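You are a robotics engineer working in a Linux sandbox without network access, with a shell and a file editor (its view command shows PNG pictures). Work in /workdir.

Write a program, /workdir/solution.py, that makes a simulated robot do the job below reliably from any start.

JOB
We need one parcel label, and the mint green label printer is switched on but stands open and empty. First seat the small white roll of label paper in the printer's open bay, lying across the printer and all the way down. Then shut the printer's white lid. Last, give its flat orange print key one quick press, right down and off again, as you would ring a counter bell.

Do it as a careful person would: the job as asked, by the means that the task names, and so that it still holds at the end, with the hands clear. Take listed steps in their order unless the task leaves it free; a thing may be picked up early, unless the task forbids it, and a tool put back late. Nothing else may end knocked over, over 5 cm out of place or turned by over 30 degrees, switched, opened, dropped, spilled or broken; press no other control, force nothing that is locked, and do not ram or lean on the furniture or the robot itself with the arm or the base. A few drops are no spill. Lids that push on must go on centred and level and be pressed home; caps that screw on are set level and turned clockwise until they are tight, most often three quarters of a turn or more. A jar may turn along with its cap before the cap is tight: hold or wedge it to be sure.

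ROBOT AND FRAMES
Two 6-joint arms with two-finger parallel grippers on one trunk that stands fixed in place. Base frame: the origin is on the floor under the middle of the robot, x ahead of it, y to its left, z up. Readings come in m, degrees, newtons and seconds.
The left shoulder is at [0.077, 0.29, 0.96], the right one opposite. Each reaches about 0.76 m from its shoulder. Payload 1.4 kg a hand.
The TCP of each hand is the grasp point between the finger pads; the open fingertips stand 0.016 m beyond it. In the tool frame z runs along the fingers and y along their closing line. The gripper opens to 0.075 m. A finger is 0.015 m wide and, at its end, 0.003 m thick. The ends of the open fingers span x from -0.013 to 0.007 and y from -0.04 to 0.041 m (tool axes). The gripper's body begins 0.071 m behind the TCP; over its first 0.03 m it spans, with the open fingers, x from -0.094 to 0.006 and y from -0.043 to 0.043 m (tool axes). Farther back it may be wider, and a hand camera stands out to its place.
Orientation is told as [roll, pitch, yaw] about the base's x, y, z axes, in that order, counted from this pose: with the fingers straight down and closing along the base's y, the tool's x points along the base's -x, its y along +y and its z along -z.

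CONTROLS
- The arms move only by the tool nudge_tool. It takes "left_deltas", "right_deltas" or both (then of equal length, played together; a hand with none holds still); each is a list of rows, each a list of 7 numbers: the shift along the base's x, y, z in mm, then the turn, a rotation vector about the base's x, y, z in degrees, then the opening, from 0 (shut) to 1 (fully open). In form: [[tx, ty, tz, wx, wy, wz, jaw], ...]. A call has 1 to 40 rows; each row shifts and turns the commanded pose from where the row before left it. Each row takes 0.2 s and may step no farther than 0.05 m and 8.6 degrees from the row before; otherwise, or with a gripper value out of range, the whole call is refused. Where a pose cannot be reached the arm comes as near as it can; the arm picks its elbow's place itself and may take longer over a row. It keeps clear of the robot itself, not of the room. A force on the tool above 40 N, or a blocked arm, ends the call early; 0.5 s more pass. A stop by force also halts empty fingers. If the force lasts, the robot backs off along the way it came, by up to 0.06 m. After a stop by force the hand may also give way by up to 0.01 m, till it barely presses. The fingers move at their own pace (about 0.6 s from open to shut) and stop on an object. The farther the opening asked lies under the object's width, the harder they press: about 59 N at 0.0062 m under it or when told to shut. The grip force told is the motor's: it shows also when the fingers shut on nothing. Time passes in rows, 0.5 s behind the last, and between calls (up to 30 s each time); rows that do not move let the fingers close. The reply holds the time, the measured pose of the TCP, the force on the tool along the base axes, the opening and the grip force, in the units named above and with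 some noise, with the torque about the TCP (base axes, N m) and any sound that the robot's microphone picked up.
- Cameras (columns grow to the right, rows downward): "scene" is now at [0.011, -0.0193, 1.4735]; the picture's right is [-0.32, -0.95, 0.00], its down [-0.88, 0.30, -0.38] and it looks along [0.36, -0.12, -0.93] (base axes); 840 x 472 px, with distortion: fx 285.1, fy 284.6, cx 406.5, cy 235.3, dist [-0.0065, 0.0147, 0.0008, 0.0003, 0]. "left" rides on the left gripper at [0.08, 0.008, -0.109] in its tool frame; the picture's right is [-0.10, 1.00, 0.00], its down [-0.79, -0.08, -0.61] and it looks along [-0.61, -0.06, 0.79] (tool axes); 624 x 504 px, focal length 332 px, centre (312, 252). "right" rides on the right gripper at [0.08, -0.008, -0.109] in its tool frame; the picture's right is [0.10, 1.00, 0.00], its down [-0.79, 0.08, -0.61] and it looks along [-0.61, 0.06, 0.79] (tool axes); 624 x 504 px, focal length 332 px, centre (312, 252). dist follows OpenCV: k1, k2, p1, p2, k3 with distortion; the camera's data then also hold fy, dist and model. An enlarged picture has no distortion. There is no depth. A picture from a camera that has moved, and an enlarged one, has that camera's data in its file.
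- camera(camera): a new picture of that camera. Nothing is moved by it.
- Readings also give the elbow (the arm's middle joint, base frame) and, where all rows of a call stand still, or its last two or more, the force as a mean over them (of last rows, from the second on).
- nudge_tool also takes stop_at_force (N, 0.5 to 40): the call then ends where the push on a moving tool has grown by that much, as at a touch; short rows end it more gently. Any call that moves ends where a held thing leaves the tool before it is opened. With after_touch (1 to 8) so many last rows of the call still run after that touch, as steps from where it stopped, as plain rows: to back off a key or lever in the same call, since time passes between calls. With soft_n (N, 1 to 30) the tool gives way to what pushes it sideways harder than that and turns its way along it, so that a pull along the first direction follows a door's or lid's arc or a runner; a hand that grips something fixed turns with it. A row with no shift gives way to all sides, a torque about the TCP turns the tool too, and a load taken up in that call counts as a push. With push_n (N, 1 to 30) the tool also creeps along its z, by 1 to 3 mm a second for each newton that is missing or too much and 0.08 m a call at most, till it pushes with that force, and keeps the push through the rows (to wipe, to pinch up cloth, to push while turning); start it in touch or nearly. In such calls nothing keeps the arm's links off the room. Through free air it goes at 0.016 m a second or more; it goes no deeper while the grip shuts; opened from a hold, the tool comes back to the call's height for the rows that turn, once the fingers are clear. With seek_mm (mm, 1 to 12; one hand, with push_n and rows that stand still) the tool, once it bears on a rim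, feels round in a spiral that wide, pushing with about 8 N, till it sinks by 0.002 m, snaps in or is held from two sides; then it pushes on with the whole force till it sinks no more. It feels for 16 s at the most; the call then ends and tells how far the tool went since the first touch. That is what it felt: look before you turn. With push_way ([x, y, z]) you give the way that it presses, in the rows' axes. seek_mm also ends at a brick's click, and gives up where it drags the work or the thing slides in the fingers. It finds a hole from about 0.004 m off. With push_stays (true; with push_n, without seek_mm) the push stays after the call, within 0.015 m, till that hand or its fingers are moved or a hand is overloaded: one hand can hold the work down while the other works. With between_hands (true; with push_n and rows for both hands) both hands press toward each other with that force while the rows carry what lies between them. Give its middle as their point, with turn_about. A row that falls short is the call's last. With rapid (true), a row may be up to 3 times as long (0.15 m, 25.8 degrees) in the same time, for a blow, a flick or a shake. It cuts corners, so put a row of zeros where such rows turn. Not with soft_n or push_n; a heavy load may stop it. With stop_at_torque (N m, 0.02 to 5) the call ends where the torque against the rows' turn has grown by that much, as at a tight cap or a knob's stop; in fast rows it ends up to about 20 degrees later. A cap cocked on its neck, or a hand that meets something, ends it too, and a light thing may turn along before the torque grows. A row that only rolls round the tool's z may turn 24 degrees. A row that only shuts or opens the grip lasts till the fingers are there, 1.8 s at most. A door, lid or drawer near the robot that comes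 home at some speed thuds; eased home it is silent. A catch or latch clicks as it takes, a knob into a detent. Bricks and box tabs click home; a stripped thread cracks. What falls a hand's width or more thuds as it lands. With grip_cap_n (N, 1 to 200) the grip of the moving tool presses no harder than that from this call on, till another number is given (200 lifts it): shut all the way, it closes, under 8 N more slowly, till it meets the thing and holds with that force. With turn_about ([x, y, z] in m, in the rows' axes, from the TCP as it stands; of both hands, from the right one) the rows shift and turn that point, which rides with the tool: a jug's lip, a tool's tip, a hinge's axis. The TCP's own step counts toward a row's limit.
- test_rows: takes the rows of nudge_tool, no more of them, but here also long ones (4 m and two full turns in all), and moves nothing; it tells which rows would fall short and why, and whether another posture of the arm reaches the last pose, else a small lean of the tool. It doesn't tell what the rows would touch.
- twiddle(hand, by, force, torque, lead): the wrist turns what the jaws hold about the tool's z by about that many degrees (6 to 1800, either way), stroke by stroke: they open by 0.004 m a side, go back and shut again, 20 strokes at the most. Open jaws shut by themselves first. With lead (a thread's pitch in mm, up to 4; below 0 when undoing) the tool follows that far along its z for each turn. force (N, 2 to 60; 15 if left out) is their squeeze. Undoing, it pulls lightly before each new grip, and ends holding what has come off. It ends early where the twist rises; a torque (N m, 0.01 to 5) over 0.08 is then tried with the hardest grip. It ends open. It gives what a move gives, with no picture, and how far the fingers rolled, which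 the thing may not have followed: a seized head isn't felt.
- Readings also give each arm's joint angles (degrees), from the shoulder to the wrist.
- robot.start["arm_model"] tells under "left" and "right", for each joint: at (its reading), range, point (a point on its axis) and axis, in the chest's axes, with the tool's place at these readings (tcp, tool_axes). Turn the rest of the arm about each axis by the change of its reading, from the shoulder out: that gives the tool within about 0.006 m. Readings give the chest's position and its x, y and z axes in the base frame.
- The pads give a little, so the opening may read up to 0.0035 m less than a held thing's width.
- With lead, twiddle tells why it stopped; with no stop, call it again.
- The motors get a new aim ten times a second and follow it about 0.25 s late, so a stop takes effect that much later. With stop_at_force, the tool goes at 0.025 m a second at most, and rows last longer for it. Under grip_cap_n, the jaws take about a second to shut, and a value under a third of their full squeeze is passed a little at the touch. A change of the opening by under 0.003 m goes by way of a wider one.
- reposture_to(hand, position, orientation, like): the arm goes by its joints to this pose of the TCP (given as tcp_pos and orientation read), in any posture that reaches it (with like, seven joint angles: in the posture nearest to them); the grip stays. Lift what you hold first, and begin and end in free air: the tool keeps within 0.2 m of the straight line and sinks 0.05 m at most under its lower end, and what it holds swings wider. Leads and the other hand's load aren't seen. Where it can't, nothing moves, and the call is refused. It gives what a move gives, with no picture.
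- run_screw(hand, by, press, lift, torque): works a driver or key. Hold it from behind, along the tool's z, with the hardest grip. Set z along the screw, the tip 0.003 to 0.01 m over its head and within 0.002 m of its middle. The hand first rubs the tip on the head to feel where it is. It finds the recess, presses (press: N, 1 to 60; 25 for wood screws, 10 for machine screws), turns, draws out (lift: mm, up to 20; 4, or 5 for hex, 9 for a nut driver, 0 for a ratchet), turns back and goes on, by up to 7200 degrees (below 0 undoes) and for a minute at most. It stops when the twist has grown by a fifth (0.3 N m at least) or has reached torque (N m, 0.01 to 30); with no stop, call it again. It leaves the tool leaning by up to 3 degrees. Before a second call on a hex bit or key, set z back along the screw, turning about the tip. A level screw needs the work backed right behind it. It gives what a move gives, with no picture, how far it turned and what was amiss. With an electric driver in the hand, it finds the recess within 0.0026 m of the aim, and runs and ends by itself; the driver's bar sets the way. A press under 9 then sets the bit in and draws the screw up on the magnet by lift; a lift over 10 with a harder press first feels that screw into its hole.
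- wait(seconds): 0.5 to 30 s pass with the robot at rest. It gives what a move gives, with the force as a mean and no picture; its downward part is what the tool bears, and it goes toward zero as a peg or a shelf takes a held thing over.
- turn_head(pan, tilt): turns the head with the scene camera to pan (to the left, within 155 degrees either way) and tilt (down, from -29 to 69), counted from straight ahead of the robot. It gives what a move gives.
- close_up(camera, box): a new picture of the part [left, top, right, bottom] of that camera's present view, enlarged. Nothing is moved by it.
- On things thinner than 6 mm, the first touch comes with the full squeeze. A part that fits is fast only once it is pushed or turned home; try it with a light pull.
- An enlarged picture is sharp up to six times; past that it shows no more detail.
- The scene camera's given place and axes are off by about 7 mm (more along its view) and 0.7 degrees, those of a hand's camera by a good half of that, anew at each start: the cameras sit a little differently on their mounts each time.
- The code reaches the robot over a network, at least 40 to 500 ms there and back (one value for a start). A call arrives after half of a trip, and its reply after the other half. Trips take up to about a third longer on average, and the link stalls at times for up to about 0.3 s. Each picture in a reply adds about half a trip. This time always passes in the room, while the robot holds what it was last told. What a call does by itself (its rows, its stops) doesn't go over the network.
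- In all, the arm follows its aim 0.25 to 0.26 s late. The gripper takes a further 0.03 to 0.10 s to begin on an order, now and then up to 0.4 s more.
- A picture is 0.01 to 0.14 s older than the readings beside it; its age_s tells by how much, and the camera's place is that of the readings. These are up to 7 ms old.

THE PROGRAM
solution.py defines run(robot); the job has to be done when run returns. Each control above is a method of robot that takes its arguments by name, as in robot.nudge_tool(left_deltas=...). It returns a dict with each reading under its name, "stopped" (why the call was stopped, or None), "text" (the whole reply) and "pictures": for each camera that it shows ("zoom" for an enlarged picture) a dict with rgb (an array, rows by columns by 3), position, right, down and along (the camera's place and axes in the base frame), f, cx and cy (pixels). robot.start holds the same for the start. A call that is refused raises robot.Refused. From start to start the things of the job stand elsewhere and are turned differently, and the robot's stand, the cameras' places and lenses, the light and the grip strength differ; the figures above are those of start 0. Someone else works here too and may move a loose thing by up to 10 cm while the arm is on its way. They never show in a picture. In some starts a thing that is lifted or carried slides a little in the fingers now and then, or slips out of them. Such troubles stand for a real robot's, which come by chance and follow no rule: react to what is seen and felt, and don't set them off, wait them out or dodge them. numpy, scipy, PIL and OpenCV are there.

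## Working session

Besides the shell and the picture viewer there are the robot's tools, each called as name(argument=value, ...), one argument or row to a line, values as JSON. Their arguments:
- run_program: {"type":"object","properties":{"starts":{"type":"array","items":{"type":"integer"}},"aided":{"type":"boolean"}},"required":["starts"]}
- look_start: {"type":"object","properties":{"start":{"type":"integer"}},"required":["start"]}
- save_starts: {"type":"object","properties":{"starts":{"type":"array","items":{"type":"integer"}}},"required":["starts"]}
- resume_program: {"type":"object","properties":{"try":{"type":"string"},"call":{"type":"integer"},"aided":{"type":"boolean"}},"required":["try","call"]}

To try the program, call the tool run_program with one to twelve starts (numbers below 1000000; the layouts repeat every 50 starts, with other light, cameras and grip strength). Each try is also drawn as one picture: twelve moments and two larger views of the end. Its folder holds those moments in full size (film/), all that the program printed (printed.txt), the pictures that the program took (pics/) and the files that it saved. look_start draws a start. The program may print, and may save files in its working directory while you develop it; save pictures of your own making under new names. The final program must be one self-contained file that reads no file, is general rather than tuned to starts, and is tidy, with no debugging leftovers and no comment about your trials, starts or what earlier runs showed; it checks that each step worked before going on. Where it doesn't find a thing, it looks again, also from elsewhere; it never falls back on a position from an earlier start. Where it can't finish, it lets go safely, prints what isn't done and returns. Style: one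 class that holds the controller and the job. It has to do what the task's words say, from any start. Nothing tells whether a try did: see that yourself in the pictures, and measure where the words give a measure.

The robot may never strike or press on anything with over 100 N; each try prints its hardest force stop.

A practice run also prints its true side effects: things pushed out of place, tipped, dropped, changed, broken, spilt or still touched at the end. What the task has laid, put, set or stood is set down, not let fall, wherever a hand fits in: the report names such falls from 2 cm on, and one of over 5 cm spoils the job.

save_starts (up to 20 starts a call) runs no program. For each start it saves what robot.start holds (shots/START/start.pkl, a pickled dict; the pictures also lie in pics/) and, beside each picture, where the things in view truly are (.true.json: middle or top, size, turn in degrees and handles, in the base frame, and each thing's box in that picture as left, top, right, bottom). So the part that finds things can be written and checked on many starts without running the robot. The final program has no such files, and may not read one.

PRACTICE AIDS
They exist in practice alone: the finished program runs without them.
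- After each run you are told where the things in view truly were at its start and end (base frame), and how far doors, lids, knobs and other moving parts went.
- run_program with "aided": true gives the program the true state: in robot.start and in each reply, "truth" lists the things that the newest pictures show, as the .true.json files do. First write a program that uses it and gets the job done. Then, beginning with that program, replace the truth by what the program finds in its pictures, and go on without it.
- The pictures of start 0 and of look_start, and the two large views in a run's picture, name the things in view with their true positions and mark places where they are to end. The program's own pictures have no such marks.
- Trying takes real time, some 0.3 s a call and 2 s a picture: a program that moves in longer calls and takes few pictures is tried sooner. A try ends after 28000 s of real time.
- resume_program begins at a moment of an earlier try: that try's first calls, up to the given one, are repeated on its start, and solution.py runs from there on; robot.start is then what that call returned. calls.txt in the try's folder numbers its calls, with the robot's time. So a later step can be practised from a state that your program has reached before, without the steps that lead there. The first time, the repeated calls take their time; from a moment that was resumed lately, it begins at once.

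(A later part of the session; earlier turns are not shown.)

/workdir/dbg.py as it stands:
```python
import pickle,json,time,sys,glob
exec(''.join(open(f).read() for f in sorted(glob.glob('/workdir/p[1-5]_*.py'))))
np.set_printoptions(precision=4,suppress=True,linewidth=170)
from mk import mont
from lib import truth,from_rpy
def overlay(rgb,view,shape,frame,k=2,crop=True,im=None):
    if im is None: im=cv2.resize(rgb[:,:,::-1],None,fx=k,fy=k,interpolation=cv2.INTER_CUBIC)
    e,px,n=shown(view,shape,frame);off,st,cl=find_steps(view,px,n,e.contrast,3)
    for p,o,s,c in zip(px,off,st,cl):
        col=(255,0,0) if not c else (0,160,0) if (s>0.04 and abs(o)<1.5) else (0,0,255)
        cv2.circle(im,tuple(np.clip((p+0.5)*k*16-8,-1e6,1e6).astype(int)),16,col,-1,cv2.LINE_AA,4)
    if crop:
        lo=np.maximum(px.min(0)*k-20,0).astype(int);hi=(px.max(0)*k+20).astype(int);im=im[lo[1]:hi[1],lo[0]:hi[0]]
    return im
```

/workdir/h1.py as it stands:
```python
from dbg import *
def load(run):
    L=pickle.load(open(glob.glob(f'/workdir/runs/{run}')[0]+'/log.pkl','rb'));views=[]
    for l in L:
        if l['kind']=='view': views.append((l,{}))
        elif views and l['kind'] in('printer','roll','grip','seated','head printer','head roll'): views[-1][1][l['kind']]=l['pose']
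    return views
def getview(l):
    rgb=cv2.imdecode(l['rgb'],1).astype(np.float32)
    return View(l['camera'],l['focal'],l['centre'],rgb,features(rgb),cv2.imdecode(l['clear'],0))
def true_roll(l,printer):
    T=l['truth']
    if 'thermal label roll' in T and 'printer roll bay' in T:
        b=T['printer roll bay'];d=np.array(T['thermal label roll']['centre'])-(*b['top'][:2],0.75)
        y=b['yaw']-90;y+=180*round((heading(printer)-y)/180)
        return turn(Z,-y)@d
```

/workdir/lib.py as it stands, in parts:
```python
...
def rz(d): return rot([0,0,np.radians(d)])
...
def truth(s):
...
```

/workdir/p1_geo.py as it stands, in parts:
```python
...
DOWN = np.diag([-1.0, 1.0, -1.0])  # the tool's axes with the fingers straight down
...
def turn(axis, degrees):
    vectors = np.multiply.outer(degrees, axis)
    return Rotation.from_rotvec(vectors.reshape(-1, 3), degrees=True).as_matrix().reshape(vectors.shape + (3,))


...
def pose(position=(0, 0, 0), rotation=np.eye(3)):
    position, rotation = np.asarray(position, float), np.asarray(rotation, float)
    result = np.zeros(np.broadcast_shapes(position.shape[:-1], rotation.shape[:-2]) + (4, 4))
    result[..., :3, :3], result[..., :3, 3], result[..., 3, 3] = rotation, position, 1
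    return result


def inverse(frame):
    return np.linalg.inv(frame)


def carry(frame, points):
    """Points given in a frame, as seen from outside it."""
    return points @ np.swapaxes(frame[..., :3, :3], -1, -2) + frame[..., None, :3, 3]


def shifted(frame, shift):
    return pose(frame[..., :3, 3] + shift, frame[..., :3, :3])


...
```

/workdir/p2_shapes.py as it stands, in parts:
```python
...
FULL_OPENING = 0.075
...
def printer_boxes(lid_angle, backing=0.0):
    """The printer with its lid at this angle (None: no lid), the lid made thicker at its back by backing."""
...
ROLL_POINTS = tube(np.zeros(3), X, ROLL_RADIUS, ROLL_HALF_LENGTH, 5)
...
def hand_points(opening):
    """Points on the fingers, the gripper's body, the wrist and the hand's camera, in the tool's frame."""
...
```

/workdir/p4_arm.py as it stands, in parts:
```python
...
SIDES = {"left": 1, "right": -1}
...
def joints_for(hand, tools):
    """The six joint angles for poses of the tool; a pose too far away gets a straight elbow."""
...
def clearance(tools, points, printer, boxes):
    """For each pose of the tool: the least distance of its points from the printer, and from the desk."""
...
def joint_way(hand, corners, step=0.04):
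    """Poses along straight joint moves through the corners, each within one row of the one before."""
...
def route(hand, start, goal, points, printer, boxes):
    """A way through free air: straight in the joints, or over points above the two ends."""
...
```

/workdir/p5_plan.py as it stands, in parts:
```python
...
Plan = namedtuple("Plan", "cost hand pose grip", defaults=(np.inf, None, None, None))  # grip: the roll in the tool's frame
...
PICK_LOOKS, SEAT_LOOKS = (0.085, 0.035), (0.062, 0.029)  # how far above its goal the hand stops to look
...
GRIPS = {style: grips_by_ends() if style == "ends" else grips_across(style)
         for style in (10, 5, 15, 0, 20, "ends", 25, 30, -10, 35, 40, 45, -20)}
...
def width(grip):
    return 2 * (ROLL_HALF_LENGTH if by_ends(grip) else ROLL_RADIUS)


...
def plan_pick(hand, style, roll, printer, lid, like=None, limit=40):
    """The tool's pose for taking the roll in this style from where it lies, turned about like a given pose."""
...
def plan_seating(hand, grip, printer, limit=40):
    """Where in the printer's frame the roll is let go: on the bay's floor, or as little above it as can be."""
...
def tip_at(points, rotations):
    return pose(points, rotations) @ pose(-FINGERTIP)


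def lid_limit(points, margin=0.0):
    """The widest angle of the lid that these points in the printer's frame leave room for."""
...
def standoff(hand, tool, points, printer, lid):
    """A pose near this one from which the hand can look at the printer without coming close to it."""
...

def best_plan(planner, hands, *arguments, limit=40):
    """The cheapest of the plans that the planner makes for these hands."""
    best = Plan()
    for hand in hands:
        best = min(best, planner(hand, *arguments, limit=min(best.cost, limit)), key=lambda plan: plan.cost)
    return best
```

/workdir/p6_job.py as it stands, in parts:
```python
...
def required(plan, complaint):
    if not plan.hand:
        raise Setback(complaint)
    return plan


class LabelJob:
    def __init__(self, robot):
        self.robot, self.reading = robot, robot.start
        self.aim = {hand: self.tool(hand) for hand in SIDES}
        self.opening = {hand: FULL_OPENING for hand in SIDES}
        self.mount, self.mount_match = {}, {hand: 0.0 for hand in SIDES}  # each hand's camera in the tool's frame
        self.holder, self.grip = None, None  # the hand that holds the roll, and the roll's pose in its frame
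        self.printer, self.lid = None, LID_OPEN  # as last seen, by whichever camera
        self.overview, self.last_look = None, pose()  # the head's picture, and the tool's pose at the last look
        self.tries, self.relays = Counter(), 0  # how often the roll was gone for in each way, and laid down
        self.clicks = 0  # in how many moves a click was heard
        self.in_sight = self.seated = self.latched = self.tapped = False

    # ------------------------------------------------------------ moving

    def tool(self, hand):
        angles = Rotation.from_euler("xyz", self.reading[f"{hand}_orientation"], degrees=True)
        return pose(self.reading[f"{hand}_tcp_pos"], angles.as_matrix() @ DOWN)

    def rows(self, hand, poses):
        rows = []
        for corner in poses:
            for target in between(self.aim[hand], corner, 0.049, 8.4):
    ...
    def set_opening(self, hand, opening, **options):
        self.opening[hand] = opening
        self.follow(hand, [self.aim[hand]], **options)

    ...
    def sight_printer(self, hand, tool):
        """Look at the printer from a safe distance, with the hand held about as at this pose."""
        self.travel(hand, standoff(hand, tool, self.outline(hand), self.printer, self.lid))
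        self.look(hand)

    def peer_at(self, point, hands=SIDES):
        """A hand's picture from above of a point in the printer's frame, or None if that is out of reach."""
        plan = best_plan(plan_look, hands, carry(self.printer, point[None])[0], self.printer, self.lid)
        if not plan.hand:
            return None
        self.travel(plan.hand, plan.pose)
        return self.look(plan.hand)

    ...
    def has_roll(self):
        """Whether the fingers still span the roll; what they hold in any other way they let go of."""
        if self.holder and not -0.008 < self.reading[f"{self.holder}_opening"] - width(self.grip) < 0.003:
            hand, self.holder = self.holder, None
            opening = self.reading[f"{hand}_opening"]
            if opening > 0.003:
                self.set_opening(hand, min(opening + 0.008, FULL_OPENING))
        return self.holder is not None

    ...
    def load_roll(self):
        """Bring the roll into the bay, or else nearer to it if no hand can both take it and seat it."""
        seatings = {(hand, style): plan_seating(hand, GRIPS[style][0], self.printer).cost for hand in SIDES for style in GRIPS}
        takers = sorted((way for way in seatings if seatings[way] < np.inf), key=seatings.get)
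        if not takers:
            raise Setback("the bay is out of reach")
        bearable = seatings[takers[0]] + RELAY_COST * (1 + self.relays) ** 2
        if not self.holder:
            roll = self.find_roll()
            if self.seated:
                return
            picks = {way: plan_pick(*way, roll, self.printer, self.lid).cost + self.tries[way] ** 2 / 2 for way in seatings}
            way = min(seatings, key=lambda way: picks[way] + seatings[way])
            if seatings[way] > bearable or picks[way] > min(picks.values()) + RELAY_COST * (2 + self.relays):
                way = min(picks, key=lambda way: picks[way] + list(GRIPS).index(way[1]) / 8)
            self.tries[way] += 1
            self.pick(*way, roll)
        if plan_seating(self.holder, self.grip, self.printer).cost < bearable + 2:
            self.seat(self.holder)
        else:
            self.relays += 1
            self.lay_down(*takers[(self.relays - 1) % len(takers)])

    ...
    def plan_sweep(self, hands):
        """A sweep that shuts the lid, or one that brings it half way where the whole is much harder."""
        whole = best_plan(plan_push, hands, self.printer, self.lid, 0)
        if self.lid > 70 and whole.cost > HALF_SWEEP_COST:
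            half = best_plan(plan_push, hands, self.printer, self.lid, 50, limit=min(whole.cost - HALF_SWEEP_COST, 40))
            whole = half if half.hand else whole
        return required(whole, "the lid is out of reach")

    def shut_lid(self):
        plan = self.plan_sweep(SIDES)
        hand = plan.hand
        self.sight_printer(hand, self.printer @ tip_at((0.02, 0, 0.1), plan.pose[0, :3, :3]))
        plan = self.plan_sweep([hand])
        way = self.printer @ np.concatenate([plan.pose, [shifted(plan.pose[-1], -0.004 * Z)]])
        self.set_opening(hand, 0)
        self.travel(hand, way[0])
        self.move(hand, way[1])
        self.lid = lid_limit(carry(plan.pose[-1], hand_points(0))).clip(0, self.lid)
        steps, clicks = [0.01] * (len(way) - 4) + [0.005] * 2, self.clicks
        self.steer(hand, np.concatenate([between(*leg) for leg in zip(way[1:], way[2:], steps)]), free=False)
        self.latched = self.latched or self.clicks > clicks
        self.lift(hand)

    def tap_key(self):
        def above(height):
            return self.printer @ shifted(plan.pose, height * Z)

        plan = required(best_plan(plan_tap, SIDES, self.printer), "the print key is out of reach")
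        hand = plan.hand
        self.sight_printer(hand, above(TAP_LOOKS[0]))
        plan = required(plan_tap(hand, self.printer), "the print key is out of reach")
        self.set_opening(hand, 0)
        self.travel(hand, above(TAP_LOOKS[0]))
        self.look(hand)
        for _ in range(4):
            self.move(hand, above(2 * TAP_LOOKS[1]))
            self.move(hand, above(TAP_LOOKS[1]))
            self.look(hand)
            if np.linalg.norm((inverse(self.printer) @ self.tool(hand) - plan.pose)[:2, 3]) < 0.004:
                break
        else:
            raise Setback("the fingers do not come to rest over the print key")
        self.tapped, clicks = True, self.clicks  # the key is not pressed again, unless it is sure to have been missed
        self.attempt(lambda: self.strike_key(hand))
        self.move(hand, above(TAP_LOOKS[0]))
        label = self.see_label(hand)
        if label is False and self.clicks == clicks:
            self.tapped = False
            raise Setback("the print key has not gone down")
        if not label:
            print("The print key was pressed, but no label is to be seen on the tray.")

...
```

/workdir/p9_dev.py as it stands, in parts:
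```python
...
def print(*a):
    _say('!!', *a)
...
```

```bash
cd /workdir && python3 - <<'E'
s=open('p5_plan.py').read()
a=s.index('def best_plan(')
s=s[:a]+'''def best_plan(planner, handicaps, *arguments, limit=40):
    """The cheapest of the plans that the planner makes for the hands. handicaps: what each hand costs on top."""
    best = Plan()
    for hand, handicap in handicaps.items():
        plan = planner(hand, *arguments, limit=min(best.cost - handicap, limit))
        best = min(best, plan._replace(cost=plan.cost + handicap), key=lambda plan: plan.cost)
    return best

'''
open('p5_plan.py','w').write(s)
s=open('p6_job.py').read()
s=s.replace('''        self.tries, self.relays = Counter(), 0  # how often the roll was gone for in each way, and laid down
''','''        self.tries, self.relays = Counter(), 0  # how often each hand has gone at each work, and the roll was laid down
''')
s=s.replace('''    # ------------------------------------------------------------ moving
''','''    def handicaps(self, work, hands=SIDES):
        """A hand costs the more, the more often it has tried this work."""
        return {hand: self.tries[hand, work] ** 2 / 2 for hand in hands}

    # ------------------------------------------------------------ moving
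''')
s=s.replace('''    def peer_at(self, point, hands=SIDES):''','''    def peer_at(self, point):''')
s=s.replace('''        plan = best_plan(plan_look, hands, carry(self.printer, point[None])[0], self.printer, self.lid)
        if not plan.hand:
            return None
''','''        work = tuple(point)
        plan = best_plan(plan_look, self.handicaps(work), carry(self.printer, point[None])[0], self.printer, self.lid)
        if not plan.hand:
            return None
        self.tries[plan.hand, work] += 1
''')
s=s.replace('''            picks = {way: plan_pick(*way, roll, self.printer, self.lid).cost + self.tries[way] ** 2 / 2 for way in seatings}
''','''            picks = {(hand, style): plan_pick(hand, style, roll, self.printer, self.lid).cost + self.handicaps(style)[hand]
                     for hand, style in seatings}
''')
s=s.replace('''        whole = best_plan(plan_push, hands, self.printer, self.lid, 0)
''','''        hands = self.handicaps("lid", hands)
        whole = best_plan(plan_push, hands, self.printer, self.lid, 0)
''')
s=s.replace('''        plan = self.plan_sweep([hand])
''','''        plan = self.plan_sweep([hand])
''')
s=s.replace('''        hand = plan.hand
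        self.sight_printer(hand, self.printer @ tip_at((0.02, 0, 0.1)''','''        hand = plan.hand
        self.tries[hand, "lid"] += 1
        self.sight_printer(hand, self.printer @ tip_at((0.02, 0, 0.1)''')
s=s.replace('''        plan = required(best_plan(plan_tap, SIDES, self.printer), "the print key is out of reach")
        hand = plan.hand
''','''        hand = required(best_plan(plan_tap, self.handicaps("key"), self.printer), "the print key is out of reach").hand
''').replace('''        hand = required(best_plan(plan_tap, self.handicaps("key"), self.printer), "the print key is out of reach").hand
''','''        plan = required(best_plan(plan_tap, self.handicaps("key"), self.printer), "the print key is out of reach")
        hand = plan.hand
        self.tries[hand, "key"] += 1
''')
s=s.replace('''            opening = self.reading[f"{hand}_opening"]
            if opening > 0.003:
                self.set_opening(hand, min(opening + 0.008, FULL_OPENING))
''','''            self.set_opening(hand, min(self.reading[f"{hand}_opening"] + 0.008, FULL_OPENING))
''')
open('p6_job.py','w').write(s)
E
grep -n "plan_sweep" -A8 p6_job.py | head -40; python3 - <<'E'
from lib import *
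for s in range(40):
    O,a,rc,ry=truth(s); d=rz(-a)@(rc-O)
    print(s,O[:2].round(3),round(a),rc.round(3),round(ry),'dist',np.linalg.norm(d[:2]).round(3))
E
```

```text
414:    def plan_sweep(self, hands):
415-        """A sweep that shuts the lid, or one that brings it half way where the whole is much harder."""
416-        hands = self.handicaps("lid", hands)
417-        whole = best_plan(plan_push, hands, self.printer, self.lid, 0)
418-        if self.lid > 70 and whole.cost > HALF_SWEEP_COST:
419-            half = best_plan(plan_push, hands, self.printer, self.lid, 50, limit=min(whole.cost - HALF_SWEEP_COST, 40))
420-            whole = half if half.hand else whole
421-        return required(whole, "the lid is out of reach")
422-
--
424:        plan = self.plan_sweep(SIDES)
425-        hand = plan.hand
426-        self.tries[hand, "lid"] += 1
427-        self.sight_printer(hand, self.printer @ tip_at((0.02, 0, 0.1), plan.pose[0, :3, :3]))
428:        plan = self.plan_sweep([hand])
429-        way = self.printer @ np.concatenate([plan.pose, [shifted(plan.pose[-1], -0.004 * Z)]])
430-        self.set_opening(hand, 0)
431-        self.travel(hand, way[0])
432-        self.move(hand, way[1])
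433-        self.lid = lid_limit(carry(plan.pose[-1], hand_points(0))).clip(0, self.lid)
434-        steps, clicks = [0.01] * (len(way) - 4) + [0.005] * 2, self.clicks
435-        self.steer(hand, np.concatenate([between(*leg) for leg in zip(way[1:], way[2:], steps)]), free=False)
436-        self.latched = self.latched or self.clicks > clicks
0 [0.547 0.029] 39 [ 0.458 -0.218  0.766] 41 dist 0.262
1 [ 0.546 -0.111] 62 [ 0.569 -0.216  0.766] -20 dist 0.107
2 [0.53  0.044] 17 [ 0.566 -0.119  0.766] 143 dist 0.167
3 [0.53  0.094] -64 [ 0.598 -0.131  0.766] 145 dist 0.235
4 [0.443 0.153] -17 [ 0.408 -0.094  0.766] 9 dist 0.25
5 [ 0.615 -0.003] -84 [ 0.548 -0.271  0.766] 86 dist 0.276
6 [0.525 0.128] -79 [ 0.38  -0.166  0.766] 90 dist 0.328
7 [0.499 0.018] -56 [ 0.482 -0.315  0.766] -159 dist 0.334
8 [0.459 0.143] 129 [ 0.358 -0.039  0.766] -33 dist 0.208
9 [0.669 0.013] -170 [ 0.486 -0.279  0.766] 141 dist 0.345
10 [ 0.397 -0.005] -25 [ 0.454 -0.162  0.766] 30 dist 0.167
11 [0.582 0.079] -81 [ 0.577 -0.201  0.766] -107 dist 0.28
12 [ 0.478 -0.09 ] 112 [ 0.523 -0.33   0.766] 10 dist 0.244
13 [0.624 0.032] 125 [ 0.601 -0.145  0.766] 99 dist 0.178
14 [0.47  0.047] 105 [ 0.554 -0.279  0.766] -70 dist 0.337
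15 [0.481 0.153] 51 [ 0.498 -0.255  0.766] -46 dist 0.408
16 [ 0.5   -0.047] 97 [ 0.563 -0.182  0.766] -177 dist 0.149
17 [0.499 0.189] -71 [ 0.502 -0.056  0.766] -98 dist 0.245
18 [0.478 0.083] -125 [ 0.509 -0.171  0.766] 83 dist 0.256
19 [0.462 0.102] -39 [ 0.44  -0.199  0.766] -105 dist 0.302
20 [0.492 0.144] -150 [ 0.444 -0.221  0.766] 125 dist 0.368
21 [ 0.468 -0.02 ] -17 [ 0.33  -0.219  0.766] 28 dist 0.242
22 [ 0.558 -0.033] 50 [ 0.545 -0.282  0.766] 159 dist 0.25
23 [0.502 0.071] -157 [ 0.447 -0.152  0.766] -67 dist 0.23
24 [ 0.604 -0.046] -164 [ 0.532 -0.196  0.766] 12 dist 0.166
25 [0.487 0.07 ] 31 [ 0.588 -0.148  0.766] -97 dist 0.24
26 [0.614 0.094] -117 [ 0.547 -0.177  0.766] 27 dist 0.279
27 [0.518 0.202] 150 [ 0.41  -0.169  0.766] 17 dist 0.386
28 [0.582 0.014] -69 [ 0.481 -0.297  0.766] -84 dist 0.327
29 [0.459 0.027] -31 [ 0.619 -0.164  0.766] 180 dist 0.25
30 [0.6   0.125] 116 [ 0.587 -0.208  0.766] 23 dist 0.334
31 [ 0.547 -0.011] -22 [ 0.412 -0.227  0.766] -177 dist 0.255
32 [0.5   0.113] 99 [ 0.454 -0.126  0.766] -158 dist 0.244
33 [ 0.697 -0.01 ] -161 [ 0.45  -0.079  0.766] 74 dist 0.257
34 [0.522 0.119] -13 [ 0.498 -0.183  0.766] -157 dist 0.303
35 [0.468 0.093] -52 [ 0.436 -0.171  0.766] -77 dist 0.266
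36 [0.519 0.243] -95 [ 0.443 -0.025  0.766] 56 dist 0.278
37 [0.611 0.097] 139 [ 0.492 -0.242  0.766] -92 dist 0.359
38 [0.449 0.099] 2 [ 0.442 -0.085  0.766] -118 dist 0.184
39 [0.501 0.194] -43 [ 0.417 -0.12   0.766] -89 dist 0.325
```

```bash
cd /workdir && cat > i2.py <<'E'
from h1 import *
PARKED = {hand: pose((0.25, 0.44 * side, 1.0), DOWN) for hand, side in SIDES.items()}
H={h:0 for h in SIDES}
C=np.array([carry(pose(truth(s)[0],turn(Z,truth(s)[1])),np.array([[0.058,0,0]]))[0] for s in range(40)])
if len(sys.argv)<3: print(C.min(0),C.max(0))
rng=np.random.default_rng(int(sys.argv[1]))
def trav(hand,a,b,pts,pr,lid):
    c=route(hand,a,b,pts,pr,printer_boxes(lid)); w=joint_way(hand,c,0.015)
    return c[:,2].min(), np.minimum(*clearance(w,pts,pr,printer_boxes(lid))).min()*1e3
for k in range(60):
    c=np.array([rng.uniform(0.44,0.65),rng.uniform(-0.07,0.2),0.75]);a=rng.uniform(-180,180)
    pr=pose(c-turn(Z,a)@[0.058,0,0],turn(Z,a))
    t0=time.time();out=f'{c[0]:.2f} {c[1]:5.2f} {a:5.0f} |'
    S={(h,st):plan_seating(h,GRIPS[st][0],pr) for h in SIDES for st in GRIPS}
    (h,st),p=min(S.items(),key=lambda kv:kv[1].cost)
    if p.hand:
        pts=np.vstack([hand_points(width(p.grip)),carry(p.grip,ROLL_POINTS)])
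        ab=lambda z:pr@shifted(p.pose,z*Z)@inverse(p.grip)
        so=standoff(h,ab(SEAT_LOOKS[0]),pts,pr,105)
        e1=trav(h,PARKED[h],so,pts,pr,105);e2=trav(h,so,ab(0.049),pts,pr,105)
        out+=f' seat {h[0]} {st} c{p.cost:.1f} e{e1[0]:.0f},{e2[0]:.0f} cl{e1[1]:.0f},{e2[1]:.0f} |'
    else: out+=' NOSEAT |'
    lid=105
    for rep in range(3):
        p=best_plan(plan_push,H,pr,lid,0);half=False
        if lid>70 and p.cost>7:
            q=best_plan(plan_push,H,pr,lid,50,limit=min(p.cost-7,40))
            if q.hand:p=q;half=True
        if not p.hand: out+=' NOPUSH';break
        h=p.hand;pts=hand_points(FULL_OPENING)
        so=standoff(h,pr@tip_at((0.02,0,0.1),p.pose[0,:3,:3]),pts,pr,lid)
        e1=trav(h,PARKED[h],so,pts,pr,lid);e2=trav(h,so,pr@p.pose[0],hand_points(0),pr,lid)
        out+=f' push {h[0]} c{p.cost:.1f} e{e1[0]:.0f},{e2[0]:.0f},{joints_for(h,pr@p.pose)[:,2].min():.0f} cl{e1[1]:.0f},{e2[1]:.0f}'
        if not half:break
        lid=lid_limit(carry(p.pose[-1],hand_points(0))).clip(0,lid)
    p=best_plan(plan_tap,H,pr)
    if p.hand:
        h=p.hand;pts=hand_points(FULL_OPENING);g=pr@shifted(p.pose,0.04*Z)
        so=standoff(h,g,pts,pr,0);e1=trav(h,PARKED[h],so,pts,pr,0);e2=trav(h,so,g,hand_points(0),pr,0)
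        out+=f' | tap {h[0]} c{p.cost:.1f} e{e1[0]:.0f},{e2[0]:.0f} cl{e1[1]:.0f},{e2[1]:.0f}'
    else: out+=' | NOTAP'
    print(out,f'{time.time()-t0:.0f}s',flush=True)
E
(timeout 560 python3 i2.py 1 > v/i2a.txt &  timeout 560 python3 i2.py 2 x > v/i2b.txt; wait); cat v/i2a.txt v/i2b.txt | cut -c1-200
```

```text
[ 0.4226 -0.062   0.75  ] [0.6426 0.2309 0.75  ]
0.55  0.19  -128 | seat l 20 c0.8 e58,58 cl35,21 | push l c1.5 e80,43,51 cl40,14 | tap l c1.0 e85,85 cl40,40 2s
0.64  0.01   -28 | seat r 45 c5.8 e52,51 cl40,17 | push l c1.0 e47,47,57 cl39,17 | tap l c1.8 e50,50 cl40,40 1s
0.61  0.04    18 | seat l 35 c3.2 e47,47 cl35,21 | push l c0.9 e51,51,65 cl35,17 | tap l c1.1 e64,64 cl40,40 1s
0.45  0.13    14 | seat l 0 c0.0 e83,83 cl35,21 | push l c0.6 e78,78,80 cl38,17 | tap l c1.1 e100,114 cl35,40 2s
0.51  0.14   -71 | seat l 0 c0.0 e50,50 cl35,21 | push l c0.6 e71,68,69 cl40,15 | tap l c1.0 e84,84 cl40,40 2s
0.54 -0.03   -35 | seat r 20 c0.8 e56,56 cl35,21 | push l c0.6 e47,47,66 cl40,17 | tap r c1.0 e60,59 cl40,40 2s
0.48  0.00    90 | seat r 10 c0.3 e46,46 cl35,21 | push r c0.6 e43,43,62 cl36,15 | tap r c1.0 e89,89 cl36,40 2s
0.50  0.06   173 | seat l 0 c3.2 e56,44 cl40,23 | push r c5.4 e90,53,53 cl40,15 | tap r c1.0 e79,79 cl36,40 3s
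0.64  0.13    15 | seat l 40 c4.1 e45,45 cl35,20 | push l c0.9 e47,47,55 cl40,16 | tap l c1.1 e66,62 cl40,40 2s
0.50 -0.03   169 | seat r 30 c1.9 e49,50 cl34,21 | push r c3.1 e93,53,53 cl40,16 | tap l c1.0 e76,76 cl35,40 4s
0.55 -0.04    44 | seat r 0 c0.3 e31,49 cl34,21 | push r c0.6 e66,66,84 cl40,16 | tap l c1.0 e63,63 cl38,40 2s
0.60  0.10   150 | seat l ends c5.7 e46,46 cl34,31 | push r c6.5 e69,46,50 cl39,14 | tap l c1.0 e69,69 cl37,40 3s
0.45  0.07   -15 | seat l 0 c0.0 e80,80 cl35,21 | push r c0.6 e50,50,63 cl40,16 | tap r c1.0 e64,62 cl40,40 2s
0.45  0.10   127 | seat l 5 c0.1 e49,49 cl35,21 | push r c0.9 e57,51,59 cl37,16 | tap r c1.0 e77,77 cl38,40 2s
0.56  0.00   122 | seat r 30 c2.2 e51,48 cl34,21 | push r c1.6 e67,44,59 cl40,16 | tap l c1.0 e69,69 cl37,40 3s
0.55  0.07    91 | seat l 30 c1.7 e59,58 cl34,21 | push r c0.9 e49,49,64 cl40,16 | tap l c1.0 e89,89 cl35,40 2s
0.47  0.15    66 | seat l 0 c0.0 e55,55 cl35,21 | push l c0.6 e77,68,72 cl34,16 | tap l c1.1 e75,75 cl40,40 2s
0.61 -0.02   109 | seat r 35 c2.9 e55,50 cl35,21 | push r c1.3 e48,43,52 cl40,14 | tap r c1.0 e53,53 cl38,40 2s
0.48 -0.05   128 | seat r 10 c0.4 e45,45 cl35,21 | push r c0.9 e74,61,67 cl40,14 | tap l c1.0 e84,84 cl37,40 4s
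0.62  0.17   -10 | seat l 0 c5.2 e21,40 cl25,19 | push l c0.6 e49,49,68 cl40,17 | tap l c1.1 e59,57 cl40,40 3s
0.50 -0.07    52 | seat r 0 c0.0 e41,56 cl35,21 | push r c0.6 e54,61,65 cl37,15 | tap l c1.0 e75,75 cl37,40 2s
0.59  0.16   -79 | seat l 20 c0.8 e53,53 cl35,21 | push l c0.7 e51,51,68 cl35,16 | tap l c1.0 e57,56 cl40,40 2s
0.49  0.10   110 | seat l 15 c0.4 e53,53 cl35,21 | push r c0.9 e53,53,59 cl40,16 | tap r c1.0 e64,64 cl35,40 2s
0.64 -0.03    -6 | seat r 45 c8.2 e43,38 cl40,16 | push r c1.0 e48,48,68 cl33,15 | tap r c1.9 e45,45 cl40,40 2s
0.63  0.04    32 | seat l 35 c3.4 e49,46 cl35,21 | push l c0.9 e45,45,57 cl39,16 | tap l c1.1 e63,63 cl40,40 1s
0.45  0.11   151 | seat l 0 c0.0 e56,56 cl35,21 | push r c1.5 e73,53,53 cl40,16 | tap r c1.0 e80,80 cl38,40 3s
0.61  0.17    58 | seat l 25 c1.2 e55,55 cl34,21 | push l c0.8 e47,40,50 cl40,16 | tap l c1.0 e73,73 cl38,40 1s
0.49  0.14  -104 | seat l 5 c0.1 e56,56 cl35,21 | push l c0.6 e64,61,67 cl36,15 | tap l c1.0 e94,94 cl40,40 2s
0.61 -0.05   117 | seat r 35 c3.2 e53,47 cl35,21 | push r c2.0 e70,46,60 cl40,16 | tap r c1.0 e59,59 cl37,40 2s
0.47  0.03   -66 | seat l 0 c0.0 e51,51 cl34,21 | push l c0.6 e46,54,56 cl37,16 | tap r c1.0 e67,67 cl40,40 2s
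0.59 -0.02   -37 | seat r 30 c1.7 e55,53 cl34,21 | push l c0.6 e48,48,55 cl40,17 | tap r c1.1 e53,53 cl40,40 2s
0.44  0.00   -28 | seat l 0 c0.0 e63,69 cl35,21 | push l c0.6 e64,70,82 cl38,17 | tap r c1.0 e85,85 cl40,40 2s
0.46  0.10   -43 | seat l 0 c0.0 e81,90 cl35,21 | push l c0.6 e78,83,95 cl37,17 | tap l c1.0 e96,96 cl40,40 2s
0.59  0.11   -25 | seat l 0 c1.6 e16,40 cl26,21 | push l c0.6 e56,56,71 cl40,16 | tap l c1.0 e55,53 cl40,40 3s
0.62  0.10   112 | seat l ends c8.3 e43,43 cl34,31 | push r c2.4 e52,47,59 cl38,14 | tap l c1.0 e67,67 cl36,40 2s
0.51  0.08  -109 | seat l 15 c0.4 e55,59 cl35,21 | push l c0.7 e52,47,55 cl40,16 | tap r c1.0 e54,54 cl37,40 3s
0.65 -0.00   -88 | seat l 45 c5.9 e52,50 cl40,17 | push l c1.3 e43,43,51 cl38,16 | tap r c2.1 e45,45 cl40,40 2s
0.46 -0.00    95 | seat r 5 c0.1 e46,46 cl35,21 | push r c0.6 e54,54,77 cl40,15 | tap r c1.0 e96,96 cl35,40 2s
0.59 -0.04   -45 | seat r 30 c1.7 e57,55 cl34,21 | push l c0.7 e47,47,50 cl40,16 | tap r c1.1 e57,57 cl40,40 2s
0.53  0.11   -16 | seat l 0 c0.0 e53,60 cl35,21 | push l c0.6 e55,62,71 cl37,16 | tap l c1.0 e84,84 cl34,40 2s
0.56  0.16    82 | seat l 20 c0.8 e56,56 cl35,21 | push l c1.0 e59,40,50 cl40,14 | tap l c1.0 e93,93 cl37,40 1s
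0.52  0.05   -48 | seat l 0 c0.0 e48,61 cl35,21 | push l c0.6 e46,46,53 cl37,16 | tap l c1.0 e70,70 cl40,40 2s
0.46 -0.02   -78 | seat l 5 c0.1 e45,45 cl34,21 | push l c0.6 e56,56,56 cl40,15 | tap l c1.0 e76,75 cl40,40 2s
0.51  0.01    28 | seat r 0 c0.2 e41,41 cl34,21 | push l c0.6 e51,51,61 cl38,15 | tap r c1.0 e65,64 cl40,40 2s
0.64  0.14   105 | seat l 45 c6.4 e51,44 cl35,20 | push r c2.6 e45,45,49 cl40,15 | tap l c1.0 e62,62 cl35,40 2s
0.60  0.09   150 | seat l ends c5.6 e48,48 cl34,31 | push r c6.4 e72,50,53 cl39,13 | tap l c1.0 e70,70 cl37,40 3s
0.58  0.07  -152 | seat l 40 c5.2 e45,42 cl35,20 | push l c4.3 e85,47,47 cl39,15 | tap l c1.0 e55,55 cl33,40 3s
0.54 -0.01  -132 | seat l 30 c1.9 e53,50 cl34,21 | push l c1.5 e70,54,54 cl40,16 | tap r c1.0 e72,72 cl37,40 3s
0.55  0.14   -74 | seat l 10 c0.2 e51,51 cl35,21 | push l c0.6 e48,48,66 cl39,15 | tap l c1.0 e71,71 cl40,40 2s
0.60  0.07  -126 | seat l 35 c2.8 e44,44 cl35,21 | push l c2.0 e76,55,55 cl39,16 | tap l c1.1 e56,56 cl40,40 2s
0.64  0.04   -74 | seat l 40 c4.7 e47,44 cl35,20 | push l c1.1 e42,42,49 cl40,15 | tap l c1.9 e46,46 cl40,40 2s
0.62 -0.04    84 | seat r 35 c2.8 e42,42 cl35,21 | push r c0.9 e43,43,59 cl36,16 | tap r c1.1 e51,51 cl33,40 2s
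0.48  0.04   -97 | seat l 10 c0.2 e49,57 cl35,21 | push l c0.6 e52,52,73 cl40,15 | tap r c1.0 e75,75 cl36,40 2s
0.62  0.04   171 | seat l ends c7.4 e54,54 cl34,31 | push r c11.5 e95,40,40 cl40,12 push l c3.2 e69,48,48 cl40,29 | tap l c1.1 e67,63 cl40,40 5s
0.57  0.12     8 | seat l 15 c0.5 e46,46 cl35,21 | push l c0.7 e49,49,75 cl40,16 | tap l c1.0 e74,74 cl36,40 2s
0.50  0.04   159 | seat r 35 c2.7 e44,44 cl35,21 | push r c3.1 e87,57,57 cl39,19 | tap r c1.0 e83,83 cl37,40 4s
0.48  0.20    93 | seat l 0 c0.0 e48,48 cl35,21 | push l c0.7 e79,50,58 cl36,15 | tap l c1.1 e78,78 cl40,40 2s
0.52  0.10   -43 | seat l 0 c0.0 e62,73 cl35,21 | push l c0.6 e47,47,54 cl38,17 | tap l c1.0 e79,79 cl40,40 2s
0.52  0.07  -174 | seat l 30 c3.4 e45,45 cl36,23 | push l c4.3 e95,51,51 cl38,17 | tap r c1.0 e70,70 cl35,40 3s
0.54  0.19   -77 | seat l 10 c0.2 e57,57 cl35,21 | push l c0.6 e43,43,68 cl40,15 | tap l c1.0 e82,81 cl40,40 2s
0.49  0.01   113 | seat r 20 c0.8 e42,58 cl35,21 | push r c0.7 e55,47,60 cl35,16 | tap r c1.0 e87,87 cl38,40 3s
0.46  0.09    82 | seat l 5 c0.1 e51,51 cl35,21 | push r c0.7 e44,44,68 cl30,15 | tap r c1.0 e69,69 cl33,40 2s
0.48 -0.06   -81 | seat r 15 c0.4 e56,56 cl35,21 | push l c0.7 e41,41,66 cl30,15 | tap l c1.0 e58,57 cl40,40 2s
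0.58  0.08  -126 | seat l 30 c1.7 e58,56 cl34,21 | push l c1.5 e69,56,56 cl40,16 | tap l c1.0 e56,55 cl40,40 2s
0.53  0.11   -28 | seat l 0 c0.0 e51,64 cl35,21 | push l c0.6 e53,60,72 cl37,17 | tap l c1.0 e77,77 cl40,40 2s
0.57  0.19    66 | seat l 15 c0.5 e49,49 cl35,21 | push l c0.7 e54,45,58 cl35,16 | tap l c1.0 e91,91 cl38,40 1s
0.52 -0.02   -55 | seat l 0 c0.5 e44,44 cl32,21 | push l c0.7 e45,45,71 cl40,15 | tap l c1.0 e54,52 cl40,40 2s
0.55  0.17    99 | seat l 20 c0.8 e56,56 cl35,21 | push l c1.5 e79,51,58 cl40,15 | tap l c1.0 e100,100 cl36,40 2s
0.51  0.18   -10 | seat l 0 c0.0 e75,79 cl35,21 | push l c0.6 e70,76,84 cl37,17 | tap l c1.0 e97,97 cl33,40 2s
0.59 -0.04  -142 | seat l 45 c6.2 e53,45 cl35,20 | push l c3.7 e64,42,42 cl40,16 | tap r c1.0 e62,62 cl37,40 3s
0.48  0.17    65 | seat l 0 c0.0 e54,54 cl35,21 | push l c0.6 e63,60,67 cl40,15 | tap l c1.1 e72,72 cl40,40 2s
0.62  0.10   -34 | seat l -20 c5.9 e57,36 cl37,18 | push l c0.6 e46,46,68 cl40,16 | tap l c1.1 e52,52 cl40,40 2s
0.55  0.09   130 | seat r 40 c3.8 e43,43 cl35,20 | push r c1.8 e52,45,52 cl40,14 | tap l c1.0 e90,90 cl37,40 3s
0.53  0.17    41 | seat l 5 c0.1 e52,52 cl35,21 | push l c0.6 e64,56,60 cl40,15 | tap l c1.0 e98,98 cl36,40 2s
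0.61  0.06    69 | seat l 35 c2.8 e43,43 cl35,21 | push r c1.0 e41,41,57 cl37,15 | tap l c1.0 e62,62 cl37,40 2s
0.51  0.07  -102 | seat l 10 c0.3 e46,46 cl35,21 | push l c0.6 e47,47,56 cl34,15 | tap r c1.0 e54,54 cl36,40 2s
0.46 -0.06    73 | seat r 0 c0.0 e48,61 cl35,21 | push r c0.6 e76,76,77 cl40,15 | tap l c1.0 e89,89 cl36,40 2s
0.54  0.17   121 | seat l 20 c1.0 e47,47 cl35,21 | push r c1.8 e48,41,57 cl40,14 | tap l c1.0 e100,104 cl36,40 2s
0.52  0.19    33 | seat l 0 c0.0 e56,56 cl35,21 | push l c0.6 e74,74,73 cl40,15 | tap l c1.0 e100,101 cl36,40 2s
0.60  0.04  -109 | seat l 35 c2.7 e51,51 cl35,21 | push l c1.2 e48,48,56 cl40,14 | tap l c1.1 e51,51 cl40,40 2s
0.48 -0.02    37 | seat r 0 c0.0 e51,63 cl35,21 | push r c0.6 e57,64,74 cl37,16 | tap l c1.0 e90,90 cl38,40 2s
0.46 -0.06   120 | seat r 5 c0.1 e49,49 cl35,21 | push r c0.6 e59,48,56 cl40,15 | tap l c1.0 e85,85 cl37,40 3s
0.46  0.05    -4 | seat l 0 c0.0 e66,66 cl35,21 | push l c0.6 e61,61,65 cl37,17 | tap r c1.0 e66,65 cl40,40 2s
0.57  0.07   157 | seat l ends c5.1 e51,51 cl34,31 | push r c5.2 e79,54,54 cl37,15 | tap l c1.0 e75,75 cl37,40 4s
0.60  0.09    42 | seat l 25 c1.4 e49,49 cl34,21 | push l c0.7 e43,43,53 cl40,16 | tap l c1.0 e67,67 cl37,40 1s
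0.55  0.19   -98 | seat l 10 c0.4 e45,45 cl35,21 | push l c0.7 e73,46,54 cl39,16 | tap l c1.0 e78,78 cl40,40 2s
0.58  0.08  -165 | seat l ends c6.1 e44,44 cl34,31 | push l c5.9 e91,48,48 cl35,16 | tap l c1.0 e62,62 cl36,40 3s
0.50  0.18   102 | seat l 10 c0.2 e56,56 cl35,21 | push l c1.1 e76,49,49 cl40,15 | tap l c1.1 e100,113 cl35,40 2s
0.44  0.01  -176 | seat l 20 c0.8 e52,52 cl35,21 | push l c3.2 e94,46,47 cl40,21 | tap l c1.0 e96,96 cl36,40 2s
0.61 -0.04  -159 | seat r ends c7.1 e52,52 cl34,31 | push l c9.3 e84,41,41 cl40,11 | tap r c1.0 e51,51 cl37,40 4s
0.65  0.05   -65 | seat l 45 c5.5 e43,43 cl35,20 | push l c1.0 e45,45,50 cl40,17 | tap l c1.8 e61,52 cl38,40 1s
0.45  0.04   -48 | seat l 0 c0.0 e71,81 cl35,21 | push l c0.6 e66,72,78 cl37,16 | tap r c1.0 e76,76 cl40,40 2s
0.55 -0.07  -127 | seat l 35 c3.5 e51,45 cl35,21 | push l c1.7 e60,56,62 cl40,14 | tap r c1.0 e77,77 cl37,40 3s
0.48  0.05   -71 | seat l 0 c0.0 e47,47 cl35,21 | push l c0.6 e60,60,81 cl39,15 | tap r c1.0 e59,59 cl40,40 2s
0.57  0.01   147 | seat r 40 c4.4 e51,46 cl35,20 | push r c3.8 e77,57,57 cl38,17 | tap r c1.0 e68,68 cl37,40 3s
0.64 -0.05  -105 | seat l 45 c10.1 e57,33 cl37,16 | push l c1.8 e51,44,54 cl40,14 | tap r c1.4 e54,48 cl40,40 2s
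0.56  0.14  -157 | seat l 35 c2.8 e43,43 cl35,21 | push l c4.2 e94,55,55 cl38,17 | tap l c1.0 e81,81 cl36,40 2s
0.48  0.05    61 | seat r 0 c0.1 e44,44 cl35,21 | push l c0.7 e63,45,53 cl35,16 | tap r c1.0 e66,66 cl40,40 2s
0.63  0.16   106 | seat l 40 c4.1 e53,48 cl35,20 | push r c2.5 e42,42,46 cl40,14 | tap l c1.0 e72,72 cl35,40 2s
0.45  0.19    41 | seat l 0 c0.0 e81,81 cl35,21 | push l c0.6 e88,80,85 cl40,15 | tap l c1.1 e100,121 cl36,40 2s
0.46 -0.00    43 | seat r 0 c0.0 e51,64 cl35,21 | push r c0.6 e53,60,69 cl37,17 | tap r c1.0 e87,86 cl40,40 2s
0.52  0.05   110 | seat r 30 c1.7 e63,61 cl34,21 | push r c0.9 e46,46,55 cl38,16 | tap r c1.0 e69,69 cl36,40 2s
0.61  0.08   105 | seat r 45 c6.5 e49,45 cl40,16 | push r c1.7 e56,48,54 cl36,16 | tap l c1.0 e67,67 cl36,40 2s
0.53  0.19    38 | seat l 0 c0.0 e50,50 cl35,21 | push l c0.6 e66,66,86 cl40,15 | tap l c1.0 e100,101 cl36,40 1s
0.64 -0.06   138 | seat r 45 c11.0 e46,35 cl36,23 | push r c4.9 e75,56,56 cl40,15 | tap r c1.1 e55,55 cl35,40 2s
0.56  0.12  -111 | seat l 20 c0.8 e56,56 cl35,21 | push l c0.9 e58,49,57 cl39,15 | tap l c1.0 e71,70 cl40,40 2s
0.56  0.01  -142 | seat l 35 c2.7 e44,44 cl35,21 | push l c2.6 e78,49,55 cl40,14 | tap r c1.0 e64,64 cl37,40 3s
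0.44  0.17    62 | seat l 0 c0.0 e75,75 cl35,21 | push l c0.6 e85,58,65 cl40,15 | tap l c1.0 e87,87 cl40,40 2s
0.48 -0.00   -12 | seat l 5 c0.1 e48,48 cl35,21 | push r c0.6 e41,41,69 cl40,15 | tap r c1.0 e68,68 cl40,40 2s
0.61 -0.04   168 | seat r ends c7.9 e45,45 cl34,31 | push r c10.5 e99,48,48 cl40,10 | tap r c1.0 e59,59 cl35,40 4s
0.64 -0.00    51 | seat l 45 c5.4 e46,46 cl36,20 | push r c1.0 e44,44,64 cl40,16 | tap l c1.1 e62,57 cl40,40 2s
0.52  0.12  -149 | seat l 20 c0.8 e55,55 cl35,21 | push l c2.3 e89,54,54 cl40,16 | tap l c1.0 e87,87 cl40,40 3s
0.54  0.09    46 | seat l 15 c0.4 e53,53 cl35,21 | push r c0.6 e47,47,54 cl40,17 | tap l c1.0 e90,90 cl37,40 2s
0.59  0.17   -93 | seat l 20 c0.8 e54,54 cl35,21 | push l c0.7 e50,41,54 cl34,16 | tap l c1.0 e63,62 cl40,40 2s
0.47  0.04    25 | seat r 0 c0.0 e46,54 cl35,21 | push l c0.6 e67,67,82 cl40,16 | tap r c1.0 e70,70 cl40,40 2s
0.64  0.12    86 | seat l 40 c3.7 e45,45 cl35,20 | push r c2.1 e46,46,56 cl37,14 | tap l c1.0 e60,60 cl38,40 2s
0.64  0.00   -87 | seat l 45 c5.5 e43,43 cl36,20 | push l c1.2 e49,49,56 cl38,16 | tap r c2.1 e46,46 cl40,40 2s
0.53  0.01    54 | seat r 0 c0.5 e44,44 cl32,21 | push r c0.7 e45,45,71 cl40,15 | tap r c1.0 e59,59 cl40,40 2s
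0.64 -0.03     6 | seat l 45 c15.1 e43,31 cl39,15 | push r c1.0 e47,47,63 cl40,16 | tap r c1.8 e49,49 cl40,40 2s
0.58  0.06   149 | seat l ends c5.4 e52,52 cl34,31 | push r c4.9 e73,55,55 cl40,15 | tap l c1.0 e72,72 cl37,40 4s
```

```bash
cd /workdir && cat > i3.py <<'E'
from h1 import *
PARKED = {hand: pose((0.25, 0.44 * side, 1.0), DOWN) for hand, side in SIDES.items()}
for (x,y,a) in [(0.59,0.11,-25),(0.62,0.17,-10),(0.55,-0.04,44),(0.62,0.10,-34),(0.585,0.11,-25),(0.595,0.115,-25)]:
    pr=pose(np.array([x,y,0.75])-turn(Z,a)@[0.058,0,0],turn(Z,a))
    S={(h,st):plan_seating(h,GRIPS[st][0],pr) for h in SIDES for st in GRIPS}
    (h,st),p=min(S.items(),key=lambda kv:kv[1].cost)
    pts=np.vstack([hand_points(width(p.grip)),carry(p.grip,ROLL_POINTS)])
    ab=lambda z:pr@shifted(p.pose,z*Z)@inverse(p.grip)
    so=standoff(h,ab(SEAT_LOOKS[0]),pts,pr,105)
    c=route(h,PARKED[h],so,pts,pr,printer_boxes(105)); w=joint_way(h,c,0.015)
    print(h,st,'so',(inverse(pr)@so)[:3,3]*1e3,'\n',c.round(), '\n', (np.minimum(*clearance(w,pts,pr,printer_boxes(105)))*1e3).round()[-25:])
E
python3 i3.py
```

```text
left 0 so [ 0.      2.7423 95.5   ] 
 [[-31.   0. 100.  80.  90. -31.]
 [-31.   0. 100.  80.  90. -31.]
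 [ 24.  65.  25.  86.  90. -91.]
 [ 24.  61.  44.  76.  90. -91.]] 
 [40. 40. 40. 40. 40. 40. 40. 40. 40. 40. 40. 40. 40. 40. 37. 36. 38. 40. 40. 40. 40. 40. 40. 36. 26.]
left 0 so [ -0.2878  -2.7423 101.4925] 
 [[-31.   0. 100.  80.  90. -31.]
 [-31.   1.  92.  86.  90. -31.]
 [  9.  64.  25.  86.  90.  89.]
 [  9.  61.  42.  74.  90.  89.]] 
 [40. 40. 40. 40. 40. 40. 40. 40. 40. 40. 40. 40. 40. 40. 39. 37. 35. 35. 38. 40. 40. 40. 40. 33. 25.]
right 0 so [ -0.      -2.7423 125.5   ] 
 [[ -31.    0.  100.   80.   90.  -31.]
 [ -31.    0.  100.   80.   90.  -31.]
 [  31.   59.   30.   86.   90. -103.]
 [  31.   55.   48.   77.   90. -103.]] 
 [40. 40. 40. 40. 40. 40. 40. 40. 40. 40. 40. 40. 40. 40. 40. 40. 40. 40. 40. 40. 40. 40. 40. 40. 34.]
left -20 so [-57.6858 -15.6243 189.9032] 
 [[-31.   0. 100.  80.  90. -31.]
 [-31.   0. 100.  80.  90. -31.]
 [ 30.  45.  56.  77. 110. -94.]
 [ 30.  45.  56.  77. 110. -94.]] 
 [40. 40. 40. 40. 40. 40. 40. 40. 40. 40. 40. 40. 40. 40. 40. 40. 40. 40. 40. 40. 40. 40. 39. 35. 35.]
left 0 so [ 0.      2.7423 95.5   ] 
 [[-31.   0. 100.  80.  90. -31.]
 [-31.   0. 100.  80.  90. -31.]
 [ 24.  62.  27.  86.  90. -91.]
 [ 24.  59.  47.  74.  90. -91.]] 
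 [40. 40. 40. 40. 40. 40. 40. 40. 40. 40. 40. 40. 40. 40. 40. 40. 40. 40. 40. 40. 40. 40. 40. 35. 26.]
left 0 so [ 0.      2.7423 95.5   ] 
 [[-31.   0. 100.  80.  90. -31.]
 [-31.   0. 100.  80.  90. -31.]
 [ 23.  69.  16.  86.  90. -92.]
 [ 23.  62.  41.  77.  90. -92.]] 
 [40. 40. 40. 40. 40. 40. 40. 40. 40. 40. 40. 40. 40. 40. 40. 40. 40. 40. 40. 40. 40. 40. 38. 34. 26.]
```

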